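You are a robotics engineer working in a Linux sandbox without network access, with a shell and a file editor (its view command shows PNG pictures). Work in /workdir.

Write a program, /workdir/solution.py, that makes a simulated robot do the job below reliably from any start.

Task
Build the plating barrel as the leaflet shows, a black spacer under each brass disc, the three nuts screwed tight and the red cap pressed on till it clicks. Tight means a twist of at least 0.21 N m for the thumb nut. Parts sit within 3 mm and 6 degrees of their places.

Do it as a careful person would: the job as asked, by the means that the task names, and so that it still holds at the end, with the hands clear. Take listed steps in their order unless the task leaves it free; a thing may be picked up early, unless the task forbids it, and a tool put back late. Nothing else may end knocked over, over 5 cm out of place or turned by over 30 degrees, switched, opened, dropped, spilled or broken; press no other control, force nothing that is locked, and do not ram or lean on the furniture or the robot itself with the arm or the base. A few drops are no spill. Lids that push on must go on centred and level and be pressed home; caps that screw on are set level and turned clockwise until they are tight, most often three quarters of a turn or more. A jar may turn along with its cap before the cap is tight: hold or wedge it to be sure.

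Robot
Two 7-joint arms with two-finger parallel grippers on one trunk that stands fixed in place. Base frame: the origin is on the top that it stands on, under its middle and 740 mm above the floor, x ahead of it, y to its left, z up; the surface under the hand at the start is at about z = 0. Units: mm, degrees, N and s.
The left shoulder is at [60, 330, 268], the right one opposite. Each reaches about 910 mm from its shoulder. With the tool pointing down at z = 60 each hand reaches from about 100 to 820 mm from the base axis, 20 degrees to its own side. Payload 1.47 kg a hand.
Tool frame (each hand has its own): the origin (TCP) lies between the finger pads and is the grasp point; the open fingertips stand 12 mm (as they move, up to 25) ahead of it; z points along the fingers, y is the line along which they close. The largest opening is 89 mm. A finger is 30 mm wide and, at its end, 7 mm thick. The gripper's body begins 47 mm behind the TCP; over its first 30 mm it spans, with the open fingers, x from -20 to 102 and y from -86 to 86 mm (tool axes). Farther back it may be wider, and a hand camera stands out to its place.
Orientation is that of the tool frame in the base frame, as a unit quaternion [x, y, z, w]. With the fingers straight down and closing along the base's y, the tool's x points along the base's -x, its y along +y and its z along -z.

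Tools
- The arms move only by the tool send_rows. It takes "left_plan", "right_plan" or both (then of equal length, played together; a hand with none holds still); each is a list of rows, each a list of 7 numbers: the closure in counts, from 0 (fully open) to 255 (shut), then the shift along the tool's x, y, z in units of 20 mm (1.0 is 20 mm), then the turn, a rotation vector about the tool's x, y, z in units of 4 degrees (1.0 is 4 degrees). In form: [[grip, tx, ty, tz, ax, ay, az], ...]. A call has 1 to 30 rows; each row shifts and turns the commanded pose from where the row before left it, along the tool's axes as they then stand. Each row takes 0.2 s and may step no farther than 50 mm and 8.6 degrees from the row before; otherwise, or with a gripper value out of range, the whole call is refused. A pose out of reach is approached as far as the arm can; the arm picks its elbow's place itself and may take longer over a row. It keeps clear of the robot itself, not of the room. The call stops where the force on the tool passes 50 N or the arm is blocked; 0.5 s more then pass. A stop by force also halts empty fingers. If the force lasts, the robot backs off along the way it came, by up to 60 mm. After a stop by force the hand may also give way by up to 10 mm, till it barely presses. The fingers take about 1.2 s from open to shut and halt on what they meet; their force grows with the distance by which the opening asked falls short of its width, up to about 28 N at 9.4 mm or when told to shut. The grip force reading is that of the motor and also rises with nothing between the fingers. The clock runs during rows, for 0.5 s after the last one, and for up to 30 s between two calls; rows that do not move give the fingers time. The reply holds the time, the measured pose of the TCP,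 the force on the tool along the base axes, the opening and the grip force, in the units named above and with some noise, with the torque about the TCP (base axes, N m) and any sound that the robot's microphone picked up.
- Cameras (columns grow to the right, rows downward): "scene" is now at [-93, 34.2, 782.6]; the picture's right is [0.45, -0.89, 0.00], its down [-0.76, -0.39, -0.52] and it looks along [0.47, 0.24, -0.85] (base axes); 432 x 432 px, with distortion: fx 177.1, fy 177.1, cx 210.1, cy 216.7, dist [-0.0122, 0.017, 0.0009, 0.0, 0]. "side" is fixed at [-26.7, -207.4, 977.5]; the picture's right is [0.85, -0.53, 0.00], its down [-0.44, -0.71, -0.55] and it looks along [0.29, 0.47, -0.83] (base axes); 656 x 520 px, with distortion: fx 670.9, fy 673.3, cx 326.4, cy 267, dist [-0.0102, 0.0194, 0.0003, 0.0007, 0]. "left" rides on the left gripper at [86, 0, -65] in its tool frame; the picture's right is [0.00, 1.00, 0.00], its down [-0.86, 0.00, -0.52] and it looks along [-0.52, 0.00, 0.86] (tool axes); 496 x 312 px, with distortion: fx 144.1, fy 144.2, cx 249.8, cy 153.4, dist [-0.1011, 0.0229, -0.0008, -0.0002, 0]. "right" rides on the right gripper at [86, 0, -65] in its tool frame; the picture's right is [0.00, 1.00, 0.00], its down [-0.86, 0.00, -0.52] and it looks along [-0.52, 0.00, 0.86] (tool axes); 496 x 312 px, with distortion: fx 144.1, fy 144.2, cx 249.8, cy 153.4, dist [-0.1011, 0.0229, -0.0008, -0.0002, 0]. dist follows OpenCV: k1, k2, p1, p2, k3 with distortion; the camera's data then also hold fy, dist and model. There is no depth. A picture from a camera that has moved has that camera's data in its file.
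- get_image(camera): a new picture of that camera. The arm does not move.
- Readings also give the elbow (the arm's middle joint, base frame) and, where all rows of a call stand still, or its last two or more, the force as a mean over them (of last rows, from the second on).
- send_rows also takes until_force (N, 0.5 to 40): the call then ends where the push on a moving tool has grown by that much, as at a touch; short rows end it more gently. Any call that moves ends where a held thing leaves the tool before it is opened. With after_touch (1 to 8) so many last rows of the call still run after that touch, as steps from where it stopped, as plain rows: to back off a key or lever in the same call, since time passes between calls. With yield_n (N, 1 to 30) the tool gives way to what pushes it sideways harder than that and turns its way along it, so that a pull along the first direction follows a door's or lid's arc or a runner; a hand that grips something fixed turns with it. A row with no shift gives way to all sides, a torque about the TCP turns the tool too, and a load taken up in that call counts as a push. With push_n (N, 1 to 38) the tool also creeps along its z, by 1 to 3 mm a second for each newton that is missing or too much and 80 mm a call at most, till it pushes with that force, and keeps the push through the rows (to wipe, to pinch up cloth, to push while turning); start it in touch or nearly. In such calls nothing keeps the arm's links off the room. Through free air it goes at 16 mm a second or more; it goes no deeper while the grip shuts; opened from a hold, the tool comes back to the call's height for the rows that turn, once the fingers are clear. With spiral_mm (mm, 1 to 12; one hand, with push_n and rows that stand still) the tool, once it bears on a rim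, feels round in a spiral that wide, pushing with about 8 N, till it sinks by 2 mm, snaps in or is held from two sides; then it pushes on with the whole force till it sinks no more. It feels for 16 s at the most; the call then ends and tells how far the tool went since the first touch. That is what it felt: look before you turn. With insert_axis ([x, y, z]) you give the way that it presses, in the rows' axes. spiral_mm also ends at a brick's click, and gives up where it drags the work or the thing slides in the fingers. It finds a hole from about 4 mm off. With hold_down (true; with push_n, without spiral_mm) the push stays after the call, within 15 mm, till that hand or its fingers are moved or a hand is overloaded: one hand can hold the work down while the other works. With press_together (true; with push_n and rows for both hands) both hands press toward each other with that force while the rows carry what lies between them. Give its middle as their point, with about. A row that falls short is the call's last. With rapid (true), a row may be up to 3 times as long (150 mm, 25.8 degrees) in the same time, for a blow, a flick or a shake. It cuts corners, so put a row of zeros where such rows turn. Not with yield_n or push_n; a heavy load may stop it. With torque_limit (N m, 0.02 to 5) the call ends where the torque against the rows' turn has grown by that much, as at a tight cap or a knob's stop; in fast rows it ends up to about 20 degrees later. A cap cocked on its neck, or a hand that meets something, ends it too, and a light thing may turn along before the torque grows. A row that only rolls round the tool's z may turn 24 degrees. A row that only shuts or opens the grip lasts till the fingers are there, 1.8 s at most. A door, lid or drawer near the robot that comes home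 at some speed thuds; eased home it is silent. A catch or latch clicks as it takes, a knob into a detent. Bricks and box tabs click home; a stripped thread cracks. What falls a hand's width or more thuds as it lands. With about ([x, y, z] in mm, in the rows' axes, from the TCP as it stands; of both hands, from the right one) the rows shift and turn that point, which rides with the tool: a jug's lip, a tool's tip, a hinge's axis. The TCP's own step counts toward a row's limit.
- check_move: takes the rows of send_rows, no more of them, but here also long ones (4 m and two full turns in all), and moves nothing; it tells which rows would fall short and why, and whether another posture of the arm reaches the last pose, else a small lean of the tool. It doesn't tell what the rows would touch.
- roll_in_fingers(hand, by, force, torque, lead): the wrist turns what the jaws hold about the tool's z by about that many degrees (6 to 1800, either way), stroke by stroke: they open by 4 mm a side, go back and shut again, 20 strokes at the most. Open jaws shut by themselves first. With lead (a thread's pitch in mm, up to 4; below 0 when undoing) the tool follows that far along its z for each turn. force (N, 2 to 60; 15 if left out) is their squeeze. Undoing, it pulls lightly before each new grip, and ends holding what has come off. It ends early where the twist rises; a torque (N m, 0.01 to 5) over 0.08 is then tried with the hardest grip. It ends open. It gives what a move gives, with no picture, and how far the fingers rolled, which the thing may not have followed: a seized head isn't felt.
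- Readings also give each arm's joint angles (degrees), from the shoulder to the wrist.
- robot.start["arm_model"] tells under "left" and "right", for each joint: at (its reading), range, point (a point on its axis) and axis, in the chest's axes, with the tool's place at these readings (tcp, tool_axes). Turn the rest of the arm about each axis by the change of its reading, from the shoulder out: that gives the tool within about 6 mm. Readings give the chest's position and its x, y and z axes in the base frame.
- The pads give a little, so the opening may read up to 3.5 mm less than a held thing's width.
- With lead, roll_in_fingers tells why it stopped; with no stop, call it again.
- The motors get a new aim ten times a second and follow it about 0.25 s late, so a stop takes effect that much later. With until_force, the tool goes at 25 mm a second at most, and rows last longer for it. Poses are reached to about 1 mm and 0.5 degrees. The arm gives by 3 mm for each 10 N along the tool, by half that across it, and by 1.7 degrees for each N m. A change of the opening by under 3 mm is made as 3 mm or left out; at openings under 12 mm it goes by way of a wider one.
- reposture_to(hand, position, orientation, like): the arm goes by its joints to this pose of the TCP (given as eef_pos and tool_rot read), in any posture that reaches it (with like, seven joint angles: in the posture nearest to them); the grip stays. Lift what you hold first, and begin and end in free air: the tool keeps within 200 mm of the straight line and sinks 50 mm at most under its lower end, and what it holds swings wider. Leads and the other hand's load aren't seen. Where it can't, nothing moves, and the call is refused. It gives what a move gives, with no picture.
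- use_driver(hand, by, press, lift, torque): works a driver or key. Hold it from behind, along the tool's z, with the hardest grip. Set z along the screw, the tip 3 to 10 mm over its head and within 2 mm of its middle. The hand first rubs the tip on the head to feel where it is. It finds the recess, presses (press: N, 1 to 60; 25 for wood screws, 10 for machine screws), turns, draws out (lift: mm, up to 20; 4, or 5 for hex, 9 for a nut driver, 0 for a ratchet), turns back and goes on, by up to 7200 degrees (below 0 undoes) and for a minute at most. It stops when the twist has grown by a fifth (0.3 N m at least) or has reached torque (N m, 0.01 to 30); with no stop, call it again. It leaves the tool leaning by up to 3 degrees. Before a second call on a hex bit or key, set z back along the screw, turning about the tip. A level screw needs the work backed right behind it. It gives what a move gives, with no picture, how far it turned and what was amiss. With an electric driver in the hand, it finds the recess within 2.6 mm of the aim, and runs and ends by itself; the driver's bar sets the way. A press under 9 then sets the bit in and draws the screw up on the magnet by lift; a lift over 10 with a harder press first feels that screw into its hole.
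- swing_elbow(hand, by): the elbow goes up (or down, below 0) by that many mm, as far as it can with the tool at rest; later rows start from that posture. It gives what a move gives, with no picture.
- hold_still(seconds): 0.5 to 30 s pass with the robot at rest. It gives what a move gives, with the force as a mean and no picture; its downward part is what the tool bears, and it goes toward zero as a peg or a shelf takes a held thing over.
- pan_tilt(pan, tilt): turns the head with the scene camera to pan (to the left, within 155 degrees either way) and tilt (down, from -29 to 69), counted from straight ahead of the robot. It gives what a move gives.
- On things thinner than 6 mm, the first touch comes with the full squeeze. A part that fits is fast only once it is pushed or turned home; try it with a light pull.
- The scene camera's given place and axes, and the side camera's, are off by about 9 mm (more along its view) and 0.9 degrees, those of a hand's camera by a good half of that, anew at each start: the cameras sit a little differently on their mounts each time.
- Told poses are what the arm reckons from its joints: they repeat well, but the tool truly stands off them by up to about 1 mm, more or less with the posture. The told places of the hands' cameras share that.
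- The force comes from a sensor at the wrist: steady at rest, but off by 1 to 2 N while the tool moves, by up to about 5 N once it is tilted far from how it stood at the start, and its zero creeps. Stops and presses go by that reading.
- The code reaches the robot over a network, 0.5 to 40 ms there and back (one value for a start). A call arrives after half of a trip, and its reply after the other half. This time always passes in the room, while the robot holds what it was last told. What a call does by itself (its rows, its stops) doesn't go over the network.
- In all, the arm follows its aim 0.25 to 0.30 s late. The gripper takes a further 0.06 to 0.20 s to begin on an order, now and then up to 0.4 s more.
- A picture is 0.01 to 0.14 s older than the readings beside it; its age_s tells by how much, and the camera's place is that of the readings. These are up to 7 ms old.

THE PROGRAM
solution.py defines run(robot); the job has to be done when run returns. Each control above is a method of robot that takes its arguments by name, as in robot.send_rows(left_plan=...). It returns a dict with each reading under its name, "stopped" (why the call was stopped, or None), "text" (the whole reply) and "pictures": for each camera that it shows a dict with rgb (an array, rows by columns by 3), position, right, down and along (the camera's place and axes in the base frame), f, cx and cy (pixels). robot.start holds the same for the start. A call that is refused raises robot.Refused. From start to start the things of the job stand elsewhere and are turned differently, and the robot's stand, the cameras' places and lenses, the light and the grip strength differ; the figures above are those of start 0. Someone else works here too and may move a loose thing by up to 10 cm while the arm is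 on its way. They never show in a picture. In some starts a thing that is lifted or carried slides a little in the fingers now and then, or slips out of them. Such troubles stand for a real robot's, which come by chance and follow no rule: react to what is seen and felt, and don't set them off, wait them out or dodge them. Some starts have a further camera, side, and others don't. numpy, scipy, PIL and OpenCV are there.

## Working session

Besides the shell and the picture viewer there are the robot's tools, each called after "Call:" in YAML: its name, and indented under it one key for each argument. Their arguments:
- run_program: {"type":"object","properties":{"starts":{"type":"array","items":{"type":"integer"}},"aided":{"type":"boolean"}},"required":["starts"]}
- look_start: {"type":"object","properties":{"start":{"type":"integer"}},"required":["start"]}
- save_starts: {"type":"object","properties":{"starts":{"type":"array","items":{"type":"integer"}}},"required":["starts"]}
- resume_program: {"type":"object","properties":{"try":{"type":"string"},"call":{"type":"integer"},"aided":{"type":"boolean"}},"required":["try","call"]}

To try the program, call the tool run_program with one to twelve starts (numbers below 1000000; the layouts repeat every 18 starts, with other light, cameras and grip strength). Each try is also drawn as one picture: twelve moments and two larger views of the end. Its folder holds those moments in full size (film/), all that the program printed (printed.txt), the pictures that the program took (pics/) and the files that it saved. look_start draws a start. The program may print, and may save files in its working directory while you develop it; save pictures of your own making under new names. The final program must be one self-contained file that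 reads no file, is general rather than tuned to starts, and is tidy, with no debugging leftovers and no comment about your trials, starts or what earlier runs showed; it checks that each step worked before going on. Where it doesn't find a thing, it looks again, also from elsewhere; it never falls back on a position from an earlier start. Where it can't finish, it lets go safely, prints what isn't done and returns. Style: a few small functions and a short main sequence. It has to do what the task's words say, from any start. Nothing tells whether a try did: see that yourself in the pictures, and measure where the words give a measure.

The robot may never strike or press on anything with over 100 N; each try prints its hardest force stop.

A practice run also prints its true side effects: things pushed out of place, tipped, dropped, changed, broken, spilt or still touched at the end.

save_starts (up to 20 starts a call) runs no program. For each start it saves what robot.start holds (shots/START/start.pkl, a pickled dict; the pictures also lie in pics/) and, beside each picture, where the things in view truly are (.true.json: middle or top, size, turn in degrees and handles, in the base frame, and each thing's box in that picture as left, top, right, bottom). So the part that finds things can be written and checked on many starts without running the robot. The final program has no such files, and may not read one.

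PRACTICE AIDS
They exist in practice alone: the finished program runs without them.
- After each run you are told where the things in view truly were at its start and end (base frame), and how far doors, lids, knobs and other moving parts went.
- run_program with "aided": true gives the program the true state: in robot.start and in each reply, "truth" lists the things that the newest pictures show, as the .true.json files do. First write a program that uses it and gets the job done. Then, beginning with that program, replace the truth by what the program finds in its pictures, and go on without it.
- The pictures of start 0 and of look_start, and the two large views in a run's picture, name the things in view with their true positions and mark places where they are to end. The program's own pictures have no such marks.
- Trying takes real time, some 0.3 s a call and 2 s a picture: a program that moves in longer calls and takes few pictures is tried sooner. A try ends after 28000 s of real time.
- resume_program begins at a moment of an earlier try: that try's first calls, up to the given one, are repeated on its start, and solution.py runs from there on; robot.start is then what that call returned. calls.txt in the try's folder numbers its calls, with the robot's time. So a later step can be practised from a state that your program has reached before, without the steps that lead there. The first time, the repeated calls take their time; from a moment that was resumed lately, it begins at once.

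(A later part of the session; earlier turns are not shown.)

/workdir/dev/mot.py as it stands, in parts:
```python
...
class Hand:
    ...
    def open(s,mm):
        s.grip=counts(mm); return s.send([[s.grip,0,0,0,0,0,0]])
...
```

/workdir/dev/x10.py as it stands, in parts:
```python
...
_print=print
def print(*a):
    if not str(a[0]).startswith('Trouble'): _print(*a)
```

```bash
cd /workdir && python3 - <<'E'
s=open('dev/x10.py').read()
s=s.replace("""def print(*a):
    if not str(a[0]).startswith('Trouble'): _print(*a)""","""def print(*a,**k):
    if k or not str(a[0]).startswith('Trouble'): _print(*a,**k)""")
open('dev/x10.py','w').write(s)
E
python3 dev/build.py dev dev/x10.py; mkdir -p /tmp/san && cd /tmp/san && python3 -c "
g={}
exec(open('/workdir/solution.py').read(),g); g['log']('x'); g['print']('hello'); print(open('log.txt').read())"; cd /workdir; cat src/10_head.py src/20_arm.py src/30_picture.py
```

```text
hello
   0.0 #0 x

from collections import namedtuple
from contextlib import suppress
from itertools import chain, islice, product

import cv2
import numpy as np
from scipy.optimize import least_squares
from scipy.spatial.transform import Rotation

UP = np.array([0.0, 0.0, 1.0])
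TRAVEL = 290


class GiveUp(Exception):
    """The job cannot go on."""


class Trouble(Exception):
    """A step did not work out, but may be tried again."""


class Lost(Trouble):
    """A thing is not where it was thought to be."""

    def __init__(self, thing):
        super().__init__(f"the {thing.name} is not where it should be")
        self.thing = thing


def wrap(angle, period=360):
    return (angle + period / 2) % period - period / 2


def unit(angle):
    angle = np.radians(angle)
    return np.stack([np.cos(angle), np.sin(angle), 0 * angle], -1)


def bearing(vector):
    return np.degrees(np.arctan2(vector[..., 1], vector[..., 0]))


def flat(vector):
    return np.hypot(vector[..., 0], vector[..., 1])


def at_height(point, z):
    return np.array([point[0], point[1], z], float)


def turn(vector):
    return Rotation.from_rotvec(vector, degrees=True).as_matrix()


def pointing(heading, lean=0):
    """Tool axes with the fingers down, the camera toward `heading` and the wrist leaning that way."""
    return np.array([unit(heading), unit(heading - 90), -UP]).T @ turn([0, -lean, 0])
class Arm:
    """One arm: its latest readings, its kinematics and its plain moves."""

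    def __init__(self, robot, side):
        model, chest = robot.start["arm_model"][side], np.array(robot.start["chest position"])
        self.robot, self.side, self.grip, self.heard = robot, side, 0.0, ""
        self.zero, self.limits, self.axes = (np.array(model[key], float) for key in ("at", "range", "axis"))
        self.pivots, self.tcp = model["point"] + chest, model["tcp"] + chest
        self.tool, self.shoulder = np.array(model["tool_axes"]).T, self.pivots[0]
        self.outward = np.sign(self.shoulder[1])
        self.mount = np.zeros(6)
        self.note(robot.start)

    def note(self, reply):
        self.pos, quat, self.joints, self.opening, self.force, self.torque = (
            np.array(reply[f"{self.side}_{key}"], float)
            for key in ("eef_pos", "tool_rot", "joint angles", "opening", "contact_force", "torque"))
        self.rot = Rotation.from_quat(quat).as_matrix()
        self.heard += reply.get("heard") or ""
        return reply

    def forward(self, joints):
        rot, shift = np.eye(3), np.zeros(3)
        for pivot, step in zip(self.pivots, turn(self.axes * (joints - self.zero)[:, None])):
            rot, shift = rot @ step, shift + rot @ (pivot - step @ pivot)
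        return rot @ self.tcp + shift, rot @ self.tool

    def posture(self, pos, rot):
        """Elbow-up joint angles for a tool pose, or None."""
        wrist = pos - 247 * rot[:, 2] - self.shoulder
        upper, fore, span = 297.7, 351.2, np.hypot(flat(wrist) - 76, wrist[2])
        if not 130 < span < 645:
            return None
        rise = np.arctan2(wrist[2], flat(wrist) - 76) + np.arccos((upper**2 + span**2 - fore**2) / (2 * upper * span))
        lift = 79.8 - np.degrees(rise)
        bend = 202.9 - np.degrees(np.arccos((upper**2 + fore**2 - span**2) / (2 * upper * fore)))
        roll = self.outward * wrap(bearing(rot[:, 0]) - bearing(wrist))
        low, high = self.limits[:, 0] + 1.5, self.limits[:, 1] - 1.5
        seed = np.clip([-self.outward * bearing(wrist), lift, 0, bend, 0, 180 - bend - lift, roll], low + 1, high - 1)

        def miss(joints):
            there, axes = self.forward(joints)
            return np.r_[there - pos, 200 * (axes - rot).ravel(), 0.01 * joints[2]]

        found = least_squares(miss, seed, bounds=(low, high), max_nfev=30, xtol=1e-4)
        return found.x if np.linalg.norm(found.fun[:12]) < 1 else None

    def rolled(self, pos, roll):
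        """Upright tool axes at a place, with the last joint at about `roll`."""
        return pointing(bearing(pos - self.shoulder) + self.outward * np.clip(roll, -150, 150))

    def fly(self, pos, rot):
        """Go through free air, if need be with the tool upright on the way; False if it can't."""
        if self.swing(pos, rot):
            return True
        if max(self.rot[2, 2], rot[2, 2]) > -0.99 and self.posture(pos, rot) is not None:
            self.slide(self.pos, pointing(bearing(self.rot[:, 0])))
            if self.swing(pos, pointing(bearing(rot[:, 0]))):
                self.slide(pos, rot)
        return np.linalg.norm(self.pos - pos) < 4 and abs(self.rot - rot).max() < 0.03

    def swing(self, pos, rot, splits=2):
        """Move by the joints, in legs that keep near the straight line; False if it can't."""
        goal = self.posture(pos, rot)
        if goal is None:
            return False
        via, middle = (self.pos + pos) / 2, self.forward((self.joints + goal) / 2)[0]
        if splits and (np.linalg.norm(middle - via) > 170 or middle[0] > max(pos[0], self.pos[0], 440) + 10):
            out = via - self.shoulder
            via = via + unit(bearing(out)) * max(0, 230 - flat(out))
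            if self.swing(via, self.rolled(via, (self.joints[6] + goal[6]) / 2), splits - 1):
                return self.swing(pos, rot, splits - 1)
        try:
            reply = self.note(self.robot.reposture_to(
                hand=self.side, position=pos.tolist(), like=goal.tolist(),
                orientation=Rotation.from_matrix(rot).as_quat().tolist()))
        except self.robot.Refused:
            return False
        return not reply["stopped"]

    def rows(self, pos, rot=None, step=45):
        """Rows of at most `step` mm along the straight line to a pose."""
        spin = np.zeros(3) if rot is None else Rotation.from_matrix(self.rot.T @ rot).as_rotvec(degrees=True)
        way = self.rot.T @ (pos - self.pos)
        count = int(np.clip(np.ceil(max(np.linalg.norm(way) / step, np.linalg.norm(spin) / 8)), 1, 30))
        return [[self.grip, *(way @ turn(spin * i / count) / count / 20).tolist(), *(spin / count / 4).tolist()]
                for i in range(count)]

    def send(self, rows, **options):
        return self.note(self.robot.send_rows(**{f"{self.side}_plan": rows}, **options))

    def slide(self, pos, rot=None, step=45, **options):
        return self.send(self.rows(pos, rot, step), **options)

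    def lower(self, pos, speed=25, force=6):
        """Go down gently; False if something is in the way."""
        limit = self.force[2] + force
        for _ in range(6):
            way = pos - self.pos
            way *= min(1, 6 * speed / np.linalg.norm(way))
            if self.slide(self.pos + way, step=speed / 5, until_force=force)["stopped"] or self.force[2] > limit:
                break
            if self.pos[2] < pos[2] + 2:
                return True
        return False

    def roll(self, angle, step=24, **options):
        """Turn clockwise about the tool's own axis."""
        count = int(np.clip(np.ceil(abs(angle) / step), 1, 30))
        return self.send([[self.grip, 0, 0, 0, 0, 0, angle / count / 4]] * count, **options)

    def can_slide(self, pos):
        return "fall short" not in self.robot.check_move(**{f"{self.side}_plan": self.rows(pos, step=15)})["text"]

    def fingers(self, opening):
        """Open to so many mm; 0 squeezes as hard as the gripper can."""
        self.grip = float(np.clip((88.8 - opening) / 0.35, 0, 255)) if opening else 255.0
        self.send([[self.grip, 0, 0, 0, 0, 0, 0]])

    def look(self):
        return Picture(self, self.robot.get_image(camera=self.side)["pictures"][self.side])

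    def rise(self, z=TRAVEL):
        if self.pos[2] < z - 5:
            self.slide(at_height(self.pos, z))

    def park(self):
        self.rise()
        rest = at_height(self.shoulder + 400 * unit(75 * self.outward), TRAVEL)
        return self.fly(rest, self.rolled(rest, self.joints[6]))
LIGHT, YELLOW, BLUE, RED, WARM, BEIGE = np.array(
    [[1 / 3, 1 / 3, 1 / 3], [-0.4, 1.4, -1], [-1, 0, 1], [1, -1.5, 0.5], [1, 0, -1], [1.2, 0.8, -2]], np.float32)


class Picture:
    """A hand camera's picture: its colours are scaled so that the bench's grey is (1, 1, 1)."""

    def __init__(self, arm, data):
        self.arm, self.data = arm, data
        self.told = Rotation.from_matrix(np.array([data["right"], data["down"], data["along"]]).T).as_matrix()
        colours = np.log(cv2.GaussianBlur(np.asarray(data["rgb"], np.float32), (0, 0), 0.6) + 6)
        some = colours[::3, ::3].reshape(-1, 3)
        grey = np.median(some - some.mean(1, keepdims=True), 0)
        some = colours[:170:2, 100:400:2].reshape(-1, 3)
        for _ in range(3):
            grey = np.median(some[np.argsort(np.ptp(some - grey, axis=1))[:len(some) // 4]], 0)
        self.colours = np.exp(colours - grey)

    def camera(self):
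        """The camera's place and axes, corrected by what is known of its mount."""
        return self.data["position"] + self.told @ self.arm.mount[:3], self.told @ turn(self.arm.mount[3:])

    def project(self, points):
        eye, axes = self.camera()
        seen = (points - eye) @ axes
        x, y = (np.clip(seen[..., i] / np.maximum(seen[..., 2], 1), -4, 4) for i in (0, 1))
        k1, k2, p1, p2, k3 = self.data["dist"]
        r2 = x * x + y * y
        gain = 1 + r2 * (k1 + r2 * (k2 + r2 * k3))
        column = self.data["cx"] + self.data["f"] * (x * gain + 2 * p1 * x * y + p2 * (r2 + 2 * x * x))
        row = self.data["cy"] + self.data["fy"] * (y * gain + 2 * p2 * x * y + p1 * (r2 + 2 * y * y))
        return np.stack([column, row], -1) - 0.5

    def sample(self, pixels, channel, rows=182):
        """A colour channel at these pixels; NaN outside the picture and where the fingers begin."""
        grid = pixels.reshape(-1, pixels.shape[-2], 2).astype(np.float32)
        image = self.colours[:rows] @ channel
        if channel is WARM:  # wooden things are told by their hue, even in shadow
            image /= np.sqrt(self.colours[:rows] @ LIGHT)
        return cv2.remap(image, grid, None, cv2.INTER_CUBIC, borderValue=np.nan).reshape(pixels.shape[:-1])


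def ring(radius, z, sign, foot=None, centre=(0, 0)):
    """Edge points, as rows of: x, y, z, outward bearing, sign of the inside's contrast, z of the wall's foot."""
    angles = np.linspace(0, 360, int(np.clip(2.5 * radius, 16, 72)), endpoint=False)
    return np.array([[*(centre + radius * unit(a)[:2]), z, a, sign, z if foot is None else foot] for a in angles])


def arc(radius, z, sign):
    """The part of a ring's edge points that faces along x."""
    return np.array([[*radius * unit(a)[:2], z, a, sign, z] for a in np.linspace(-50, 50, 9)])


def side(start, end, z, sign, count, foot=None):
    """Edge points along a line that has the inside on its left."""
    start, end = np.array(start, float), np.array(end, float)
    return np.array([[*(start + (end - start) * (i + 1) / (count + 1)), z, bearing(end - start) - 90, sign,
                      z if foot is None else foot] for i in range(count)])


def placed(shape, pose):
    """Edge points turned by pose[3] and moved to pose[:3]."""
    shape = shape + [0, 0, 0, pose[3], 0, pose[2]]
    shape[:, :3] = shape[:, :3] @ turn(pose[3] * UP).T + pose[:3]
    return shape


def outline(picture, shape, pose):
    """Where the edge points lie in the picture, and the outward normals there."""
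    shape = placed(shape, pose)
    facing = np.sum((picture.camera()[0] - shape[:, :3]) * unit(shape[:, 3]), 1) > 0
    points = np.c_[shape[:, :2], np.where(facing, shape[:, 5], shape[:, 2])]
    pixels = picture.project(points)
    along = picture.project(points + unit(shape[:, 3] + 90) / 10) - pixels
    return pixels, np.c_[-along[:, 1], along[:, 0]] / (flat(along)[:, None] + 1e-9)


def contrast(step, shape):
    return np.nan_to_num(np.where(shape[:, 4] == 0, abs(step), step * shape[:, 4]))


def search(pictures, shape, channel, pose, reach, yaws=(0,)):
    """The pose within `reach` mm, at one of the turns, whose outline meets the most contrast; and that contrast."""
    steps = np.linspace(-reach, reach, 2 * min(reach, 12) + 1)
    shifts = np.stack(np.meshgrid(steps, steps, 0, 0), -1).reshape(-1, 4)
    scores = np.zeros((len(yaws), len(shifts)))
    for picture in pictures:
        for score, yaw in zip(scores, yaws):
            start = pose + [0, 0, 0, yaw]
            pixels, normals = outline(picture, shape, start)
            rates = np.array([outline(picture, shape, start + shift)[0] - pixels for shift in np.eye(4)[:2]])
            pixels = pixels + np.einsum("si,ipk->spk", shifts[:, :2], np.clip(rates, -3, 3))
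            step = picture.sample(pixels - normals, channel) - picture.sample(pixels + normals, channel)
            score += np.tanh(contrast(step, shape) / 0.2).mean(1) / len(pictures)
    yaw, shift = np.unravel_index(scores.argmax(), scores.shape)
    return pose + shifts[shift] + [0, 0, 0, yaws[yaw]], scores.max()


def scan(picture, shape, channel, pose, way, reach):
    """How far along a direction the outline meets the most contrast, the nearer the likelier; and that contrast."""
    shifts, scores = np.arange(-reach, reach + 0.1, 0.2), []
    for shift in shifts:
        pixels, normals = outline(picture, shape, pose + [*shift * way, 0])
        inside, outside = (picture.sample(pixels + half * normals, channel, 230) for half in (-0.7, 0.7))
        scores.append(contrast(inside - outside, shape).mean() / (1 + abs(shift) / 15))
    return shifts[np.argmax(scores)], max(scores)


def edges(picture, shape, channel, pose, reach):
    """The strongest edge near each outline point: its pixel, the normal there and a weight."""
    pixels, normals = outline(picture, shape, pose)
    steps = np.arange(-reach - 0.5, reach + 0.51, 0.125)
    profile = picture.sample(pixels + steps[:, None, None] * normals, channel)
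    slope = contrast(profile[:-8] - profile[8:], shape)
    best = slope.argmax(0)
    weight = np.clip(slope.max(0) / 0.06, 0, 1) * (best > 0) * (best < len(slope) - 1)
    return pixels + steps[4 + best, None] * normals, normals, weight


def misfit(pictures, shape, pose, found):
    return np.concatenate([weight * np.sum((outline(picture, shape, pose)[0] - pixels) * normals, 1)
                           for picture, (pixels, normals, weight) in zip(pictures, found)])


def fit(pictures, shape, channel, pose, free=(0, 1)):
    """Refine the free entries of a pose (x, y, z, yaw) by the edges; also the share of the outline that agrees."""
    basis = np.eye(4)[list(free)]
    for reach in (2.5, 2, 1.5):
        found = [edges(picture, shape, channel, pose, reach) for picture in pictures]
        change = least_squares(lambda x: np.r_[misfit(pictures, shape, pose + x @ basis, found), x / 50],
                               np.zeros(len(basis)), loss="cauchy", f_scale=0.4, xtol=1e-3, ftol=1e-4).x
        pose = pose + change @ basis
    weights = np.concatenate([weight for _, _, weight in found])
    return pose, np.mean(weights * (abs(misfit(pictures, shape, pose, found)) < 0.7))


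def calibrate(arm, pictures, shape, pose):
    """Find how the hand's camera sits on its mount from several pictures of the wheel; gives the wheel's pose."""
    poses = [fit([picture], shape, LIGHT, search([picture], shape, LIGHT, pose, 14, (-4, 0, 4))[0], (0, 1, 3))[0]
             for picture in pictures]
    for reach in (2.5, 2, 1.5, 1.5):
        found = [edges(picture, shape, LIGHT, start, reach) for picture, start in zip(pictures, poses)]

        def residuals(x):
            arm.mount = x[3:]
            return np.r_[misfit(pictures, shape, np.insert(x[:3], 2, 0), found), x[3:6] / 8, x[6:]]

        best = least_squares(residuals, np.r_[np.delete(pose, 2), arm.mount], loss="soft_l1" if reach > 2 else "cauchy",
                             f_scale=0.4, xtol=1e-4, ftol=1e-4).x
        arm.mount, pose = best[3:], np.insert(best[:3], 2, 0)
        poses = [pose] * len(pictures)
    return pose
```

Call:
run_program:
  starts: [0,1,2,4,5,6,7,8,9,10,13,15]
  aided: true

```text
start 0: the program ran to its end; ended at 1844 s after 1136 calls; force stops 0; side effects: none; picture: runs/044_start0/film.png
truly, at the start (base frame, mm): barrel gear wheel middle [300.0, 238.0, 65.0], turned -91.0 degrees; punched panel middle [197.0, 415.0, 53.0], turned -77.0 degrees; punched panel middle [230.0, 423.0, 53.0], turned -77.0 degrees; punched panel middle [263.0, 431.0, 53.0], turned -77.0 degrees; punched panel middle [296.0, 438.0, 53.0], turned -77.0 degrees; punched panel middle [329.0, 446.0, 53.0], turned -77.0 degrees; punched panel middle [363.0, 454.0, 53.0], turned -77.0 degrees; contact rod middle [350.0, 55.0, 74.0], turned -90.0 degrees; spacer middle [432.0, 322.0, 8.0], turned -93.0 degrees; contact disc middle [429.0, 268.0, 4.0], turned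 -123.0 degrees; spacer middle [447.0, 171.0, 8.0], turned 116.0 degrees; contact disc middle [288.0, -1.0, 22.0], turned -90.0 degrees; spacer middle [170.0, 223.0, 8.0], turned -7.0 degrees; contact disc middle [288.0, -57.0, 22.0], turned -90.0 degrees; end plate middle [237.0, 614.0, 12.0], turned 161.0 degrees; bearing bush middle [161.0, 284.0, 11.0], turned -16.0 degrees
truly, at the end (base frame, mm): barrel gear wheel middle [329.0, 184.0, 65.0], turned -80.0 degrees; punched panel middle [346.0, 233.0, 61.0], turned 160.0 degrees; punched panel middle [295.0, 224.0, 61.0], turned -140.0 degrees; punched panel middle [277.0, 176.0, 61.0], turned 100.0 degrees; punched panel middle [310.0, 135.0, 61.0], turned 160.0 degrees; punched panel middle [362.0, 144.0, 61.0], turned -140.0 degrees; punched panel middle [380.0, 193.0, 61.0], turned 99.0 degrees; contact rod middle [329.0, 184.0, 82.0], turned -69.0 degrees; spacer middle [432.0, 322.0, 8.0], turned -93.0 degrees; contact disc middle [429.0, 268.0, 4.0], turned -123.0 degrees; spacer middle [447.0, 171.0, 8.0], turned 116.0 degrees; contact disc middle [288.0, -1.0, 22.0], turned -90.0 degrees; spacer middle [170.0, 223.0, 8.0], turned -7.0 degrees; contact disc middle [288.0, -57.0, 22.0], turned -90.0 degrees; end plate middle [328.0, 184.0, 119.0], turned 160.0 degrees; bearing bush middle [221.0, 541.0, 16.0], turned 0.0 degrees
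ok panel 83
ok panel 246
ok plate 67
ok nut 239
FAIL bush neither hand can get there 948

start 1: the program ran to its end; ended at 1121 s after 728 calls; force stops 0; side effects: none; picture: runs/044_start1/film.png
truly, at the start (base frame, mm): barrel gear wheel middle [316.0, 316.0, 65.0], turned -81.0 degrees; punched panel middle [112.0, 481.0, 53.0], turned -69.0 degrees; punched panel middle [144.0, 493.0, 53.0], turned -69.0 degrees; punched panel middle [176.0, 506.0, 53.0], turned -69.0 degrees; punched panel middle [207.0, 518.0, 53.0], turned -69.0 degrees; punched panel middle [239.0, 530.0, 53.0], turned -69.0 degrees; punched panel middle [271.0, 542.0, 53.0], turned -69.0 degrees; contact rod middle [358.0, 166.0, 74.0], turned -87.0 degrees; spacer middle [131.0, 199.0, 8.0], turned 72.0 degrees; contact disc middle [181.0, 243.0, 4.0], turned -173.0 degrees; spacer middle [183.0, 294.0, 8.0], turned -100.0 degrees; contact disc middle [299.0, 107.0, 22.0], turned -87.0 degrees; spacer middle [196.0, 337.0, 8.0], turned -59.0 degrees; contact disc middle [302.0, 51.0, 22.0], turned -87.0 degrees; end plate middle [168.0, 697.0, 12.0], turned -6.0 degrees; bearing bush middle [448.0, 141.0, 11.0], turned 116.0 degrees
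truly, at the end (base frame, mm): barrel gear wheel middle [316.0, 318.0, 65.0], turned -84.0 degrees; punched panel middle [336.0, 365.0, 61.0], turned 156.0 degrees; punched panel middle [367.0, 323.0, 61.0], turned -84.0 degrees; punched panel middle [285.0, 359.0, 61.0], turned -144.0 degrees; punched panel middle [263.0, 312.0, 61.0], turned 96.0 degrees; punched panel middle [295.0, 270.0, 61.0], turned 156.0 degrees; punched panel middle [347.0, 276.0, 61.0], turned -144.0 degrees; contact rod middle [316.0, 317.0, 82.0], turned -68.0 degrees; spacer middle [131.0, 199.0, 8.0], turned 72.0 degrees; contact disc middle [181.0, 243.0, 4.0], turned -173.0 degrees; spacer middle [183.0, 294.0, 8.0], turned -100.0 degrees; contact disc middle [299.0, 107.0, 22.0], turned -87.0 degrees; spacer middle [230.0, 347.0, 8.0], turned -71.0 degrees; contact disc middle [302.0, 51.0, 22.0], turned -87.0 degrees; end plate middle [316.0, 317.0, 119.0], turned 156.0 degrees; bearing bush middle [683.0, 190.0, 11.0], turned -1.0 degrees
ok panel 61
ok panel 212
ok plate 68
ok nut 233
FAIL bush the bush is nowhere to be seen 274

start 2: the program ran to its end; ended at 1445 s after 826 calls; force stops 0; side effects: none; picture: runs/044_start2/film.png
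truly, at the start (base frame, mm): barrel gear wheel middle [308.0, 171.0, 65.0], turned -89.0 degrees; punched panel middle [230.0, 310.0, 53.0], turned -90.0 degrees; punched panel middle [264.0, 310.0, 53.0], turned -90.0 degrees; punched panel middle [298.0, 310.0, 53.0], turned -90.0 degrees; punched panel middle [332.0, 310.0, 53.0], turned -90.0 degrees; punched panel middle [366.0, 310.0, 53.0], turned -90.0 degrees; punched panel middle [400.0, 310.0, 53.0], turned -90.0 degrees; contact rod middle [387.0, -49.0, 74.0], turned -94.0 degrees; spacer middle [410.0, 58.0, 8.0], turned 163.0 degrees; contact disc middle [163.0, 238.0, 4.0], turned -114.0 degrees; spacer middle [192.0, 36.0, 8.0], turned 2.0 degrees; contact disc middle [146.0, 60.0, 4.0], turned 120.0 degrees; spacer middle [175.0, 159.0, 8.0], turned -74.0 degrees; contact disc middle [317.0, -156.0, 22.0], turned -94.0 degrees; end plate middle [328.0, 487.0, 12.0], turned 26.0 degrees; bearing bush middle [425.0, 112.0, 11.0], turned 94.0 degrees
truly, at the end (base frame, mm): barrel gear wheel middle [307.0, 173.0, 65.0], turned -93.0 degrees; punched panel middle [255.0, 175.0, 61.0], turned -93.0 degrees; punched panel middle [283.0, 220.0, 61.0], turned 27.0 degrees; punched panel middle [279.0, 129.0, 61.0], turned -33.0 degrees; punched panel middle [335.0, 217.0, 61.0], turned 147.0 degrees; punched panel middle [331.0, 127.0, 61.0], turned 27.0 degrees; punched panel middle [359.0, 171.0, 61.0], turned -93.0 degrees; contact rod middle [306.0, 173.0, 82.0], turned -79.0 degrees; spacer middle [410.0, 58.0, 8.0], turned 163.0 degrees; contact disc middle [163.0, 238.0, 4.0], turned -114.0 degrees; spacer middle [192.0, 36.0, 8.0], turned 2.0 degrees; contact disc middle [146.0, 60.0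, 4.0], turned 120.0 degrees; spacer middle [175.0, 159.0, 8.0], turned -74.0 degrees; contact disc middle [317.0, -156.0, 22.0], turned -94.0 degrees; end plate middle [307.0, 173.0, 119.0], turned 28.0 degrees; bearing bush middle [453.0, 128.0, 13.0], turned -161.0 degrees
ok panel 63
ok panel 63
ok plate 64
ok nut 313
FAIL bush neither hand can get there 674

start 4: the program ran to its end; ended at 1034 s after 676 calls; force stops 0; side effects: none; picture: runs/044_start4/film.png
truly, at the start (base frame, mm): barrel gear wheel middle [290.0, 40.0, 65.0], turned -90.0 degrees; punched panel middle [172.0, 209.0, 53.0], turned -84.0 degrees; punched panel middle [206.0, 212.0, 53.0], turned -84.0 degrees; punched panel middle [240.0, 216.0, 53.0], turned -84.0 degrees; punched panel middle [274.0, 220.0, 53.0], turned -84.0 degrees; punched panel middle [308.0, 223.0, 53.0], turned -84.0 degrees; punched panel middle [341.0, 227.0, 53.0], turned -84.0 degrees; contact rod middle [374.0, -138.0, 74.0], turned -92.0 degrees; spacer middle [131.0, 39.0, 8.0], turned 73.0 degrees; contact disc middle [421.0, -45.0, 4.0], turned 73.0 degrees; spacer middle [184.0, -26.0, 8.0], turned 159.0 degrees; contact disc middle [459.0, -311.0, 4.0], turned -21.0 degrees; spacer middle [246.0, -246.0, 26.0], turned -92.0 degrees; contact disc middle [308.0, -248.0, 22.0], turned -92.0 degrees; end plate middle [273.0, 399.0, 12.0], turned 63.0 degrees; bearing bush middle [94.0, -33.0, 11.0], turned 124.0 degrees
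truly, at the end (base frame, mm): barrel gear wheel middle [294.0, 39.0, 65.0], turned -91.0 degrees; punched panel middle [320.0, 84.0, 61.0], turned 149.0 degrees; punched panel middle [346.0, 38.0, 61.0], turned 89.0 degrees; punched panel middle [269.0, 85.0, 61.0], turned 29.0 degrees; punched panel middle [242.0, 40.0, 61.0], turned -91.0 degrees; punched panel middle [267.0, -5.0, 61.0], turned -31.0 degrees; punched panel middle [318.0, -6.0, 61.0], turned 29.0 degrees; contact rod middle [294.0, 39.0, 82.0], turned -78.0 degrees; spacer middle [131.0, 39.0, 8.0], turned 73.0 degrees; contact disc middle [421.0, -45.0, 4.0], turned 73.0 degrees; spacer middle [184.0, -26.0, 8.0], turned 159.0 degrees; contact disc middle [459.0, -311.0, 4.0], turned -21.0 degrees; spacer middle [246.0, -246.0, 26.0], turned -92.0 degrees; contact disc middle [308.0, -248.0, 22.0], turned -92.0 degrees; end plate middle [293.0, 39.0, 119.0], turned -91.0 degrees; bearing bush middle [293.0, 39.0, 130.0], turned 117.0 degrees
ok panel 59
ok panel 260
ok plate 62
ok nut 236
ok bush 152

start 5: the program ran to its end; ended at 1052 s after 715 calls; force stops 0; side effects: none; picture: runs/044_start5/film.png
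truly, at the start (base frame, mm): barrel gear wheel middle [259.0, 144.0, 65.0], turned 44.0 degrees; punched panel middle [196.0, 330.0, 53.0], turned -90.0 degrees; punched panel middle [230.0, 330.0, 53.0], turned -90.0 degrees; punched panel middle [264.0, 330.0, 53.0], turned -90.0 degrees; punched panel middle [298.0, 330.0, 53.0], turned -90.0 degrees; punched panel middle [332.0, 330.0, 53.0], turned -90.0 degrees; punched panel middle [366.0, 330.0, 53.0], turned -90.0 degrees; contact rod middle [366.0, -42.0, 74.0], turned -88.0 degrees; spacer middle [437.0, -52.0, 8.0], turned 141.0 degrees; contact disc middle [406.0, 229.0, 4.0], turned 97.0 degrees; spacer middle [244.0, -104.0, 26.0], turned -88.0 degrees; contact disc middle [144.0, -7.0, 4.0], turned -28.0 degrees; spacer middle [247.0, -160.0, 26.0], turned -88.0 degrees; contact disc middle [309.0, -157.0, 22.0], turned -88.0 degrees; end plate middle [331.0, 494.0, 12.0], turned 36.0 degrees; bearing bush middle [417.0, 104.0, 11.0], turned 130.0 degrees
truly, at the end (base frame, mm): barrel gear wheel middle [260.0, 143.0, 65.0], turned 43.0 degrees; punched panel middle [194.0, 390.0, 43.0], turned 89.0 degrees; punched panel middle [311.0, 154.0, 61.0], turned 103.0 degrees; punched panel middle [224.0, 181.0, 61.0], turned -137.0 degrees; punched panel middle [209.0, 131.0, 61.0], turned 103.0 degrees; punched panel middle [245.0, 93.0, 61.0], turned 163.0 degrees; punched panel middle [295.0, 105.0, 61.0], turned -137.0 degrees; contact rod middle [260.0, 142.0, 82.0], turned -78.0 degrees; spacer middle [437.0, -52.0, 8.0], turned 141.0 degrees; contact disc middle [406.0, 229.0, 4.0], turned 97.0 degrees; spacer middle [244.0, -104.0, 26.0], turned -88.0 degrees; contact disc middle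 [144.0, -7.0, 4.0], turned -28.0 degrees; spacer middle [247.0, -160.0, 26.0], turned -88.0 degrees; contact disc middle [309.0, -157.0, 22.0], turned -88.0 degrees; end plate middle [260.0, 142.0, 119.0], turned 43.0 degrees; bearing bush middle [417.0, 104.0, 11.0], turned 130.0 degrees
ok panel 58
FAIL panel a panel cannot be stood up 381
ok plate 94
ok nut 256

start 6: the program ran to its end; ended at 1064 s after 692 calls; force stops 0; side effects: none; picture: runs/044_start6/film.png
truly, at the start (base frame, mm): barrel gear wheel middle [245.0, 95.0, 65.0], turned -93.0 degrees; punched panel middle [181.0, 251.0, 53.0], turned -86.0 degrees; punched panel middle [215.0, 253.0, 53.0], turned -86.0 degrees; punched panel middle [249.0, 256.0, 53.0], turned -86.0 degrees; punched panel middle [282.0, 258.0, 53.0], turned -86.0 degrees; punched panel middle [316.0, 261.0, 53.0], turned -86.0 degrees; punched panel middle [350.0, 264.0, 53.0], turned -86.0 degrees; contact rod middle [318.0, -89.0, 74.0], turned -91.0 degrees; spacer middle [104.0, -81.0, 8.0], turned 108.0 degrees; contact disc middle [423.0, -180.0, 4.0], turned -142.0 degrees; spacer middle [101.0, 145.0, 8.0], turned 155.0 degrees; contact disc middle [256.0, -145.0, 22.0], turned -91.0 degrees; spacer middle [97.0, -224.0, 8.0], turned -26.0 degrees; contact disc middle [383.0, 15.0, 4.0], turned 115.0 degrees; end plate middle [360.0, 472.0, 12.0], turned -62.0 degrees; bearing bush middle [391.0, -84.0, 11.0], turned -157.0 degrees
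truly, at the end (base frame, mm): barrel gear wheel middle [245.0, 93.0, 65.0], turned -91.0 degrees; punched panel middle [270.0, 48.0, 61.0], turned 29.0 degrees; punched panel middle [218.0, 49.0, 61.0], turned -31.0 degrees; punched panel middle [220.0, 139.0, 61.0], turned 29.0 degrees; punched panel middle [350.0, 347.0, 3.0], turned -90.0 degrees; punched panel middle [343.0, 259.0, 53.0], turned -89.0 degrees; punched panel middle [193.0, 95.0, 61.0], turned -91.0 degrees; contact rod middle [244.0, 93.0, 82.0], turned -77.0 degrees; spacer middle [104.0, -81.0, 8.0], turned 108.0 degrees; contact disc middle [423.0, -180.0, 4.0], turned -142.0 degrees; spacer middle [101.0, 145.0, 8.0], turned 155.0 degrees; contact disc middle [256.0, -145.0, 22.0], turned -91.0 degrees; spacer middle [97.0, -224.0, 8.0], turned -26.0 degrees; contact disc middle [383.0, 15.0, 4.0], turned 115.0 degrees; end plate middle [360.0, 472.0, 12.0], turned -62.0 degrees; bearing bush middle [391.0, -84.0, 11.0], turned -157.0 degrees
ok panel 62
FAIL panel the lying panel is not where it should be 774

start 7: the program ran to its end; ended at 994 s after 644 calls; force stops 0; side effects: none; picture: runs/044_start7/film.png
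truly, at the start (base frame, mm): barrel gear wheel middle [194.0, 47.0, 65.0], turned 119.0 degrees; punched panel middle [244.0, 208.0, 53.0], turned -87.0 degrees; punched panel middle [278.0, 209.0, 53.0], turned -87.0 degrees; punched panel middle [312.0, 211.0, 53.0], turned -87.0 degrees; punched panel middle [345.0, 213.0, 53.0], turned -87.0 degrees; punched panel middle [379.0, 215.0, 53.0], turned -87.0 degrees; punched panel middle [413.0, 217.0, 53.0], turned -87.0 degrees; contact rod middle [363.0, -121.0, 74.0], turned -93.0 degrees; spacer middle [425.0, -156.0, 8.0], turned 99.0 degrees; contact disc middle [414.0, -18.0, 4.0], turned -111.0 degrees; spacer middle [152.0, -127.0, 8.0], turned -9.0 degrees; contact disc middle [476.0, -247.0, 4.0], turned 152.0 degrees; spacer middle [426.0, -94.0, 8.0], turned -163.0 degrees; contact disc middle [461.0, -310.0, 4.0], turned -132.0 degrees; end plate middle [364.0, 376.0, 12.0], turned 57.0 degrees; bearing bush middle [150.0, -221.0, 11.0], turned -3.0 degrees
truly, at the end (base frame, mm): barrel gear wheel middle [192.0, 47.0, 65.0], turned 115.0 degrees; punched panel middle [196.0, 99.0, 61.0], turned -5.0 degrees; punched panel middle [239.0, 69.0, 61.0], turned -65.0 degrees; punched panel middle [149.0, 77.0, 61.0], turned -124.0 degrees; punched panel middle [145.0, 25.0, 61.0], turned -64.0 degrees; punched panel middle [188.0, -4.0, 61.0], turned -5.0 degrees; punched panel middle [235.0, 18.0, 61.0], turned 55.0 degrees; contact rod middle [192.0, 48.0, 82.0], turned -95.0 degrees; spacer middle [425.0, -156.0, 8.0], turned 99.0 degrees; contact disc middle [414.0, -18.0, 4.0], turned -111.0 degrees; spacer middle [152.0, -127.0, 8.0], turned -9.0 degrees; contact disc middle [476.0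, -247.0, 4.0], turned 152.0 degrees; spacer middle [426.0, -94.0, 8.0], turned -163.0 degrees; contact disc middle [461.0, -310.0, 4.0], turned -132.0 degrees; end plate middle [193.0, 47.0, 119.0], turned -124.0 degrees; bearing bush middle [150.0, -221.0, 11.0], turned -3.0 degrees
ok panel 84
ok panel 174
ok plate 66
ok nut 370

start 8: the program ran to its end; ended at 1291 s after 851 calls; force stops 0; side effects: none; picture: runs/044_start8/film.png
truly, at the start (base frame, mm): barrel gear wheel middle [280.0, 144.0, 65.0], turned 6.0 degrees; punched panel middle [231.0, 290.0, 53.0], turned -86.0 degrees; punched panel middle [265.0, 293.0, 53.0], turned -86.0 degrees; punched panel middle [299.0, 295.0, 53.0], turned -86.0 degrees; punched panel middle [333.0, 298.0, 53.0], turned -86.0 degrees; punched panel middle [367.0, 300.0, 53.0], turned -86.0 degrees; punched panel middle [401.0, 303.0, 53.0], turned -86.0 degrees; contact rod middle [297.0, -29.0, 74.0], turned -76.0 degrees; spacer middle [423.0, -45.0, 8.0], turned -100.0 degrees; contact disc middle [142.0, 157.0, 4.0], turned -131.0 degrees; spacer middle [439.0, -143.0, 8.0], turned 55.0 degrees; contact disc middle [250.0, -99.0, 22.0], turned -76.0 degrees; spacer middle [428.0, 47.0, 8.0], turned -172.0 degrees; contact disc middle [263.0, -153.0, 22.0], turned -76.0 degrees; end plate middle [508.0, 462.0, 12.0], turned -44.0 degrees; bearing bush middle [310.0, -84.0, 17.0], turned -76.0 degrees
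truly, at the end (base frame, mm): barrel gear wheel middle [280.0, 144.0, 65.0], turned 6.0 degrees; punched panel middle [232.0, 165.0, 61.0], turned -114.0 degrees; punched panel middle [274.0, 195.0, 61.0], turned 6.0 degrees; punched panel middle [238.0, 113.0, 61.0], turned -54.0 degrees; punched panel middle [347.0, 238.0, 11.0], turned -93.0 degrees; punched panel middle [285.0, 92.0, 61.0], turned 6.0 degrees; punched panel middle [328.0, 123.0, 61.0], turned -114.0 degrees; contact rod middle [280.0, 144.0, 82.0], turned -55.0 degrees; spacer middle [423.0, -45.0, 8.0], turned -100.0 degrees; contact disc middle [142.0, 157.0, 4.0], turned -131.0 degrees; spacer middle [439.0, -143.0, 8.0], turned 55.0 degrees; contact disc middle [250.0, -99.0, 22.0], turned -76.0 degrees; spacer middle [428.0, 47.0, 8.0], turned -172.0 degrees; contact disc middle [263.0, -153.0, 22.0], turned -76.0 degrees; end plate middle [373.0, 257.0, 42.0], turned -39.0 degrees; bearing bush middle [310.0, -84.0, 17.0], turned -76.0 degrees
ok panel 84
FAIL panel a panel cannot be stood up 409
FAIL plate the plate is not where it should be 527

start 9: the program ran to its end; ended at 1028 s after 731 calls; force stops 0; side effects: none; picture: runs/044_start9/film.png
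truly, at the start (base frame, mm): barrel gear wheel middle [241.0, 252.0, 65.0], turned 95.0 degrees; punched panel middle [180.0, 413.0, 53.0], turned -84.0 degrees; punched panel middle [213.0, 416.0, 53.0], turned -84.0 degrees; punched panel middle [247.0, 420.0, 53.0], turned -84.0 degrees; punched panel middle [281.0, 423.0, 53.0], turned -84.0 degrees; punched panel middle [315.0, 427.0, 53.0], turned -84.0 degrees; punched panel middle [349.0, 430.0, 53.0], turned -84.0 degrees; contact rod middle [352.0, 52.0, 74.0], turned -90.0 degrees; spacer middle [443.0, 82.0, 8.0], turned -35.0 degrees; contact disc middle [151.0, 94.0, 4.0], turned 55.0 degrees; spacer middle [137.0, 36.0, 8.0], turned 5.0 degrees; contact disc middle [432.0, 128.0, 4.0], turned 94.0 degrees; spacer middle [229.0, -61.0, 26.0], turned -90.0 degrees; contact disc middle [380.0, 219.0, 4.0], turned 82.0 degrees; end plate middle [310.0, 610.0, 12.0], turned -114.0 degrees; bearing bush middle [335.0, 127.0, 11.0], turned 99.0 degrees
truly, at the end (base frame, mm): barrel gear wheel middle [241.0, 253.0, 65.0], turned 91.0 degrees; punched panel middle [293.0, 254.0, 61.0], turned 91.0 degrees; punched panel middle [268.0, 209.0, 61.0], turned -150.0 degrees; punched panel middle [266.0, 298.0, 61.0], turned 151.0 degrees; punched panel middle [215.0, 207.0, 61.0], turned -29.0 degrees; punched panel middle [214.0, 298.0, 61.0], turned -149.0 degrees; punched panel middle [188.0, 252.0, 61.0], turned 91.0 degrees; contact rod middle [241.0, 253.0, 82.0], turned -74.0 degrees; spacer middle [443.0, 82.0, 8.0], turned -35.0 degrees; contact disc middle [151.0, 94.0, 4.0], turned 55.0 degrees; spacer middle [137.0, 36.0, 8.0], turned 5.0 degrees; contact disc middle [432.0, 128.0, 4.0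], turned 94.0 degrees; spacer middle [229.0, -61.0, 26.0], turned -90.0 degrees; contact disc middle [380.0, 219.0, 4.0], turned 82.0 degrees; end plate middle [240.0, 253.0, 119.0], turned 90.0 degrees; bearing bush middle [335.0, 127.0, 11.0], turned 99.0 degrees
ok panel 63
ok panel 63
ok plate 400
ok nut 239

start 10: the program ran to its end; ended at 1208 s after 778 calls; force stops 0; side effects: none; picture: runs/044_start10/film.png
truly, at the start (base frame, mm): barrel gear wheel middle [308.0, 235.0, 65.0], turned -92.0 degrees; punched panel middle [176.0, 397.0, 53.0], turned -73.0 degrees; punched panel middle [208.0, 407.0, 53.0], turned -73.0 degrees; punched panel middle [241.0, 417.0, 53.0], turned -73.0 degrees; punched panel middle [273.0, 427.0, 53.0], turned -73.0 degrees; punched panel middle [306.0, 437.0, 53.0], turned -73.0 degrees; punched panel middle [338.0, 447.0, 53.0], turned -73.0 degrees; contact rod middle [367.0, 74.0, 74.0], turned -90.0 degrees; spacer middle [472.0, -37.0, 8.0], turned -173.0 degrees; contact disc middle [159.0, 245.0, 4.0], turned 26.0 degrees; spacer middle [142.0, 172.0, 8.0], turned -39.0 degrees; contact disc middle [174.0, 119.0, 4.0], turned -30.0 degrees; spacer middle [324.0, -187.0, 8.0], turned 122.0 degrees; contact disc middle [437.0, 59.0, 4.0], turned 94.0 degrees; end plate middle [416.0, 629.0, 12.0], turned -86.0 degrees; bearing bush middle [439.0, 153.0, 11.0], turned -72.0 degrees
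truly, at the end (base frame, mm): barrel gear wheel middle [305.0, 236.0, 65.0], turned -97.0 degrees; punched panel middle [357.0, 229.0, 61.0], turned 83.0 degrees; punched panel middle [325.0, 188.0, 61.0], turned -157.0 degrees; punched panel middle [284.0, 284.0, 61.0], turned -157.0 degrees; punched panel middle [253.0, 242.0, 61.0], turned 83.0 degrees; punched panel middle [273.0, 194.0, 61.0], turned 143.0 degrees; punched panel middle [336.0, 277.0, 61.0], turned 143.0 degrees; contact rod middle [304.0, 235.0, 82.0], turned -68.0 degrees; spacer middle [472.0, -37.0, 8.0], turned -173.0 degrees; contact disc middle [159.0, 245.0, 4.0], turned 26.0 degrees; spacer middle [142.0, 172.0, 8.0], turned -39.0 degrees; contact disc middle [174.0, 119.0, 4.0], turned -30.0 degrees; spacer middle [324.0, -187.0, 8.0], turned 122.0 degrees; contact disc middle [437.0, 59.0, 4.0], turned 94.0 degrees; end plate middle [305.0, 235.0, 119.0], turned -97.0 degrees; bearing bush middle [439.0, 153.0, 11.0], turned -72.0 degrees
ok panel 81
ok panel 383
ok plate 67
ok nut 415

start 13: the program ran to its end; ended at 966 s after 623 calls; force stops 0; side effects: none; picture: runs/044_start13/film.png
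truly, at the start (base frame, mm): barrel gear wheel middle [211.0, -166.0, 65.0], turned 89.0 degrees; punched panel middle [136.0, 39.0, 53.0], turned -110.0 degrees; punched panel middle [168.0, 27.0, 53.0], turned -110.0 degrees; punched panel middle [200.0, 16.0, 53.0], turned -110.0 degrees; punched panel middle [232.0, 4.0, 53.0], turned -110.0 degrees; punched panel middle [264.0, -8.0, 53.0], turned -110.0 degrees; punched panel middle [296.0, -19.0, 53.0], turned -110.0 degrees; contact rod middle [360.0, -334.0, 74.0], turned -92.0 degrees; spacer middle [407.0, -62.0, 8.0], turned 72.0 degrees; contact disc middle [145.0, -489.0, 4.0], turned 87.0 degrees; spacer middle [361.0, -119.0, 8.0], turned 10.0 degrees; contact disc middle [433.0, -330.0, 4.0], turned -6.0 degrees; spacer middle [396.0, -176.0, 8.0], turned 130.0 degrees; contact disc middle [363.0, -243.0, 4.0], turned 14.0 degrees; end plate middle [465.0, 174.0, 12.0], turned -179.0 degrees; bearing bush middle [427.0, -113.0, 11.0], turned 113.0 degrees
truly, at the end (base frame, mm): barrel gear wheel middle [213.0, -164.0, 65.0], turned 86.0 degrees; punched panel middle [265.0, -167.0, 61.0], turned 86.0 degrees; punched panel middle [190.0, -117.0, 61.0], turned -154.0 degrees; punched panel middle [242.0, -121.0, 61.0], turned 146.0 degrees; punched panel middle [161.0, -160.0, 61.0], turned -94.0 degrees; punched panel middle [184.0, -207.0, 61.0], turned 146.0 degrees; punched panel middle [235.0, -211.0, 61.0], turned -155.0 degrees; contact rod middle [213.0, -164.0, 82.0], turned -48.0 degrees; spacer middle [407.0, -62.0, 8.0], turned 72.0 degrees; contact disc middle [145.0, -489.0, 4.0], turned 87.0 degrees; spacer middle [361.0, -119.0, 8.0], turned 10.0 degrees; contact disc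 middle [433.0, -330.0, 4.0], turned -6.0 degrees; spacer middle [396.0, -176.0, 8.0], turned 130.0 degrees; contact disc middle [363.0, -243.0, 4.0], turned 14.0 degrees; end plate middle [213.0, -164.0, 119.0], turned -154.0 degrees; bearing bush middle [427.0, -113.0, 11.0], turned 113.0 degrees
ok panel 85
ok panel 303
ok plate 73
ok nut 230

start 15: the program ran to its end; ended at 1046 s after 712 calls; force stops 0; side effects: none; picture: runs/044_start15/film.png
truly, at the start (base frame, mm): barrel gear wheel middle [264.0, 252.0, 65.0], turned -106.0 degrees; punched panel middle [217.0, 425.0, 53.0], turned -93.0 degrees; punched panel middle [251.0, 424.0, 53.0], turned -93.0 degrees; punched panel middle [285.0, 422.0, 53.0], turned -93.0 degrees; punched panel middle [319.0, 420.0, 53.0], turned -93.0 degrees; punched panel middle [352.0, 418.0, 53.0], turned -93.0 degrees; punched panel middle [386.0, 417.0, 53.0], turned -93.0 degrees; contact rod middle [367.0, 42.0, 74.0], turned -90.0 degrees; spacer middle [134.0, 188.0, 8.0], turned 158.0 degrees; contact disc middle [305.0, 42.0, 22.0], turned -90.0 degrees; spacer middle [426.0, 269.0, 8.0], turned 143.0 degrees; contact disc middle [145.0, 9.0, 4.0], turned 68.0 degrees; spacer middle [387.0, 135.0, 8.0], turned -169.0 degrees; contact disc middle [457.0, -63.0, 4.0], turned 38.0 degrees; end plate middle [232.0, 612.0, 12.0], turned 126.0 degrees; bearing bush middle [525.0, 31.0, 11.0], turned 169.0 degrees
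truly, at the end (base frame, mm): barrel gear wheel middle [266.0, 251.0, 65.0], turned -107.0 degrees; punched panel middle [254.0, 301.0, 61.0], turned -167.0 degrees; punched panel middle [217.0, 266.0, 61.0], turned 73.0 degrees; punched panel middle [228.0, 216.0, 61.0], turned 133.0 degrees; punched panel middle [304.0, 287.0, 61.0], turned -46.0 degrees; punched panel middle [316.0, 235.0, 61.0], turned 73.0 degrees; punched panel middle [278.0, 200.0, 61.0], turned -167.0 degrees; contact rod middle [266.0, 251.0, 82.0], turned -62.0 degrees; spacer middle [134.0, 188.0, 8.0], turned 158.0 degrees; contact disc middle [305.0, 42.0, 22.0], turned -90.0 degrees; spacer middle [426.0, 269.0, 8.0], turned 143.0 degrees; contact disc middle [145.0, 9.0, 4.0], turned 68.0 degrees; spacer middle [387.0, 135.0, 8.0], turned -169.0 degrees; contact disc middle [457.0, -63.0, 4.0], turned 38.0 degrees; end plate middle [232.0, 612.0, 12.0], turned 126.0 degrees; bearing bush middle [525.0, 31.0, 11.0], turned 169.0 degrees
ok panel 58
ok panel 478
```

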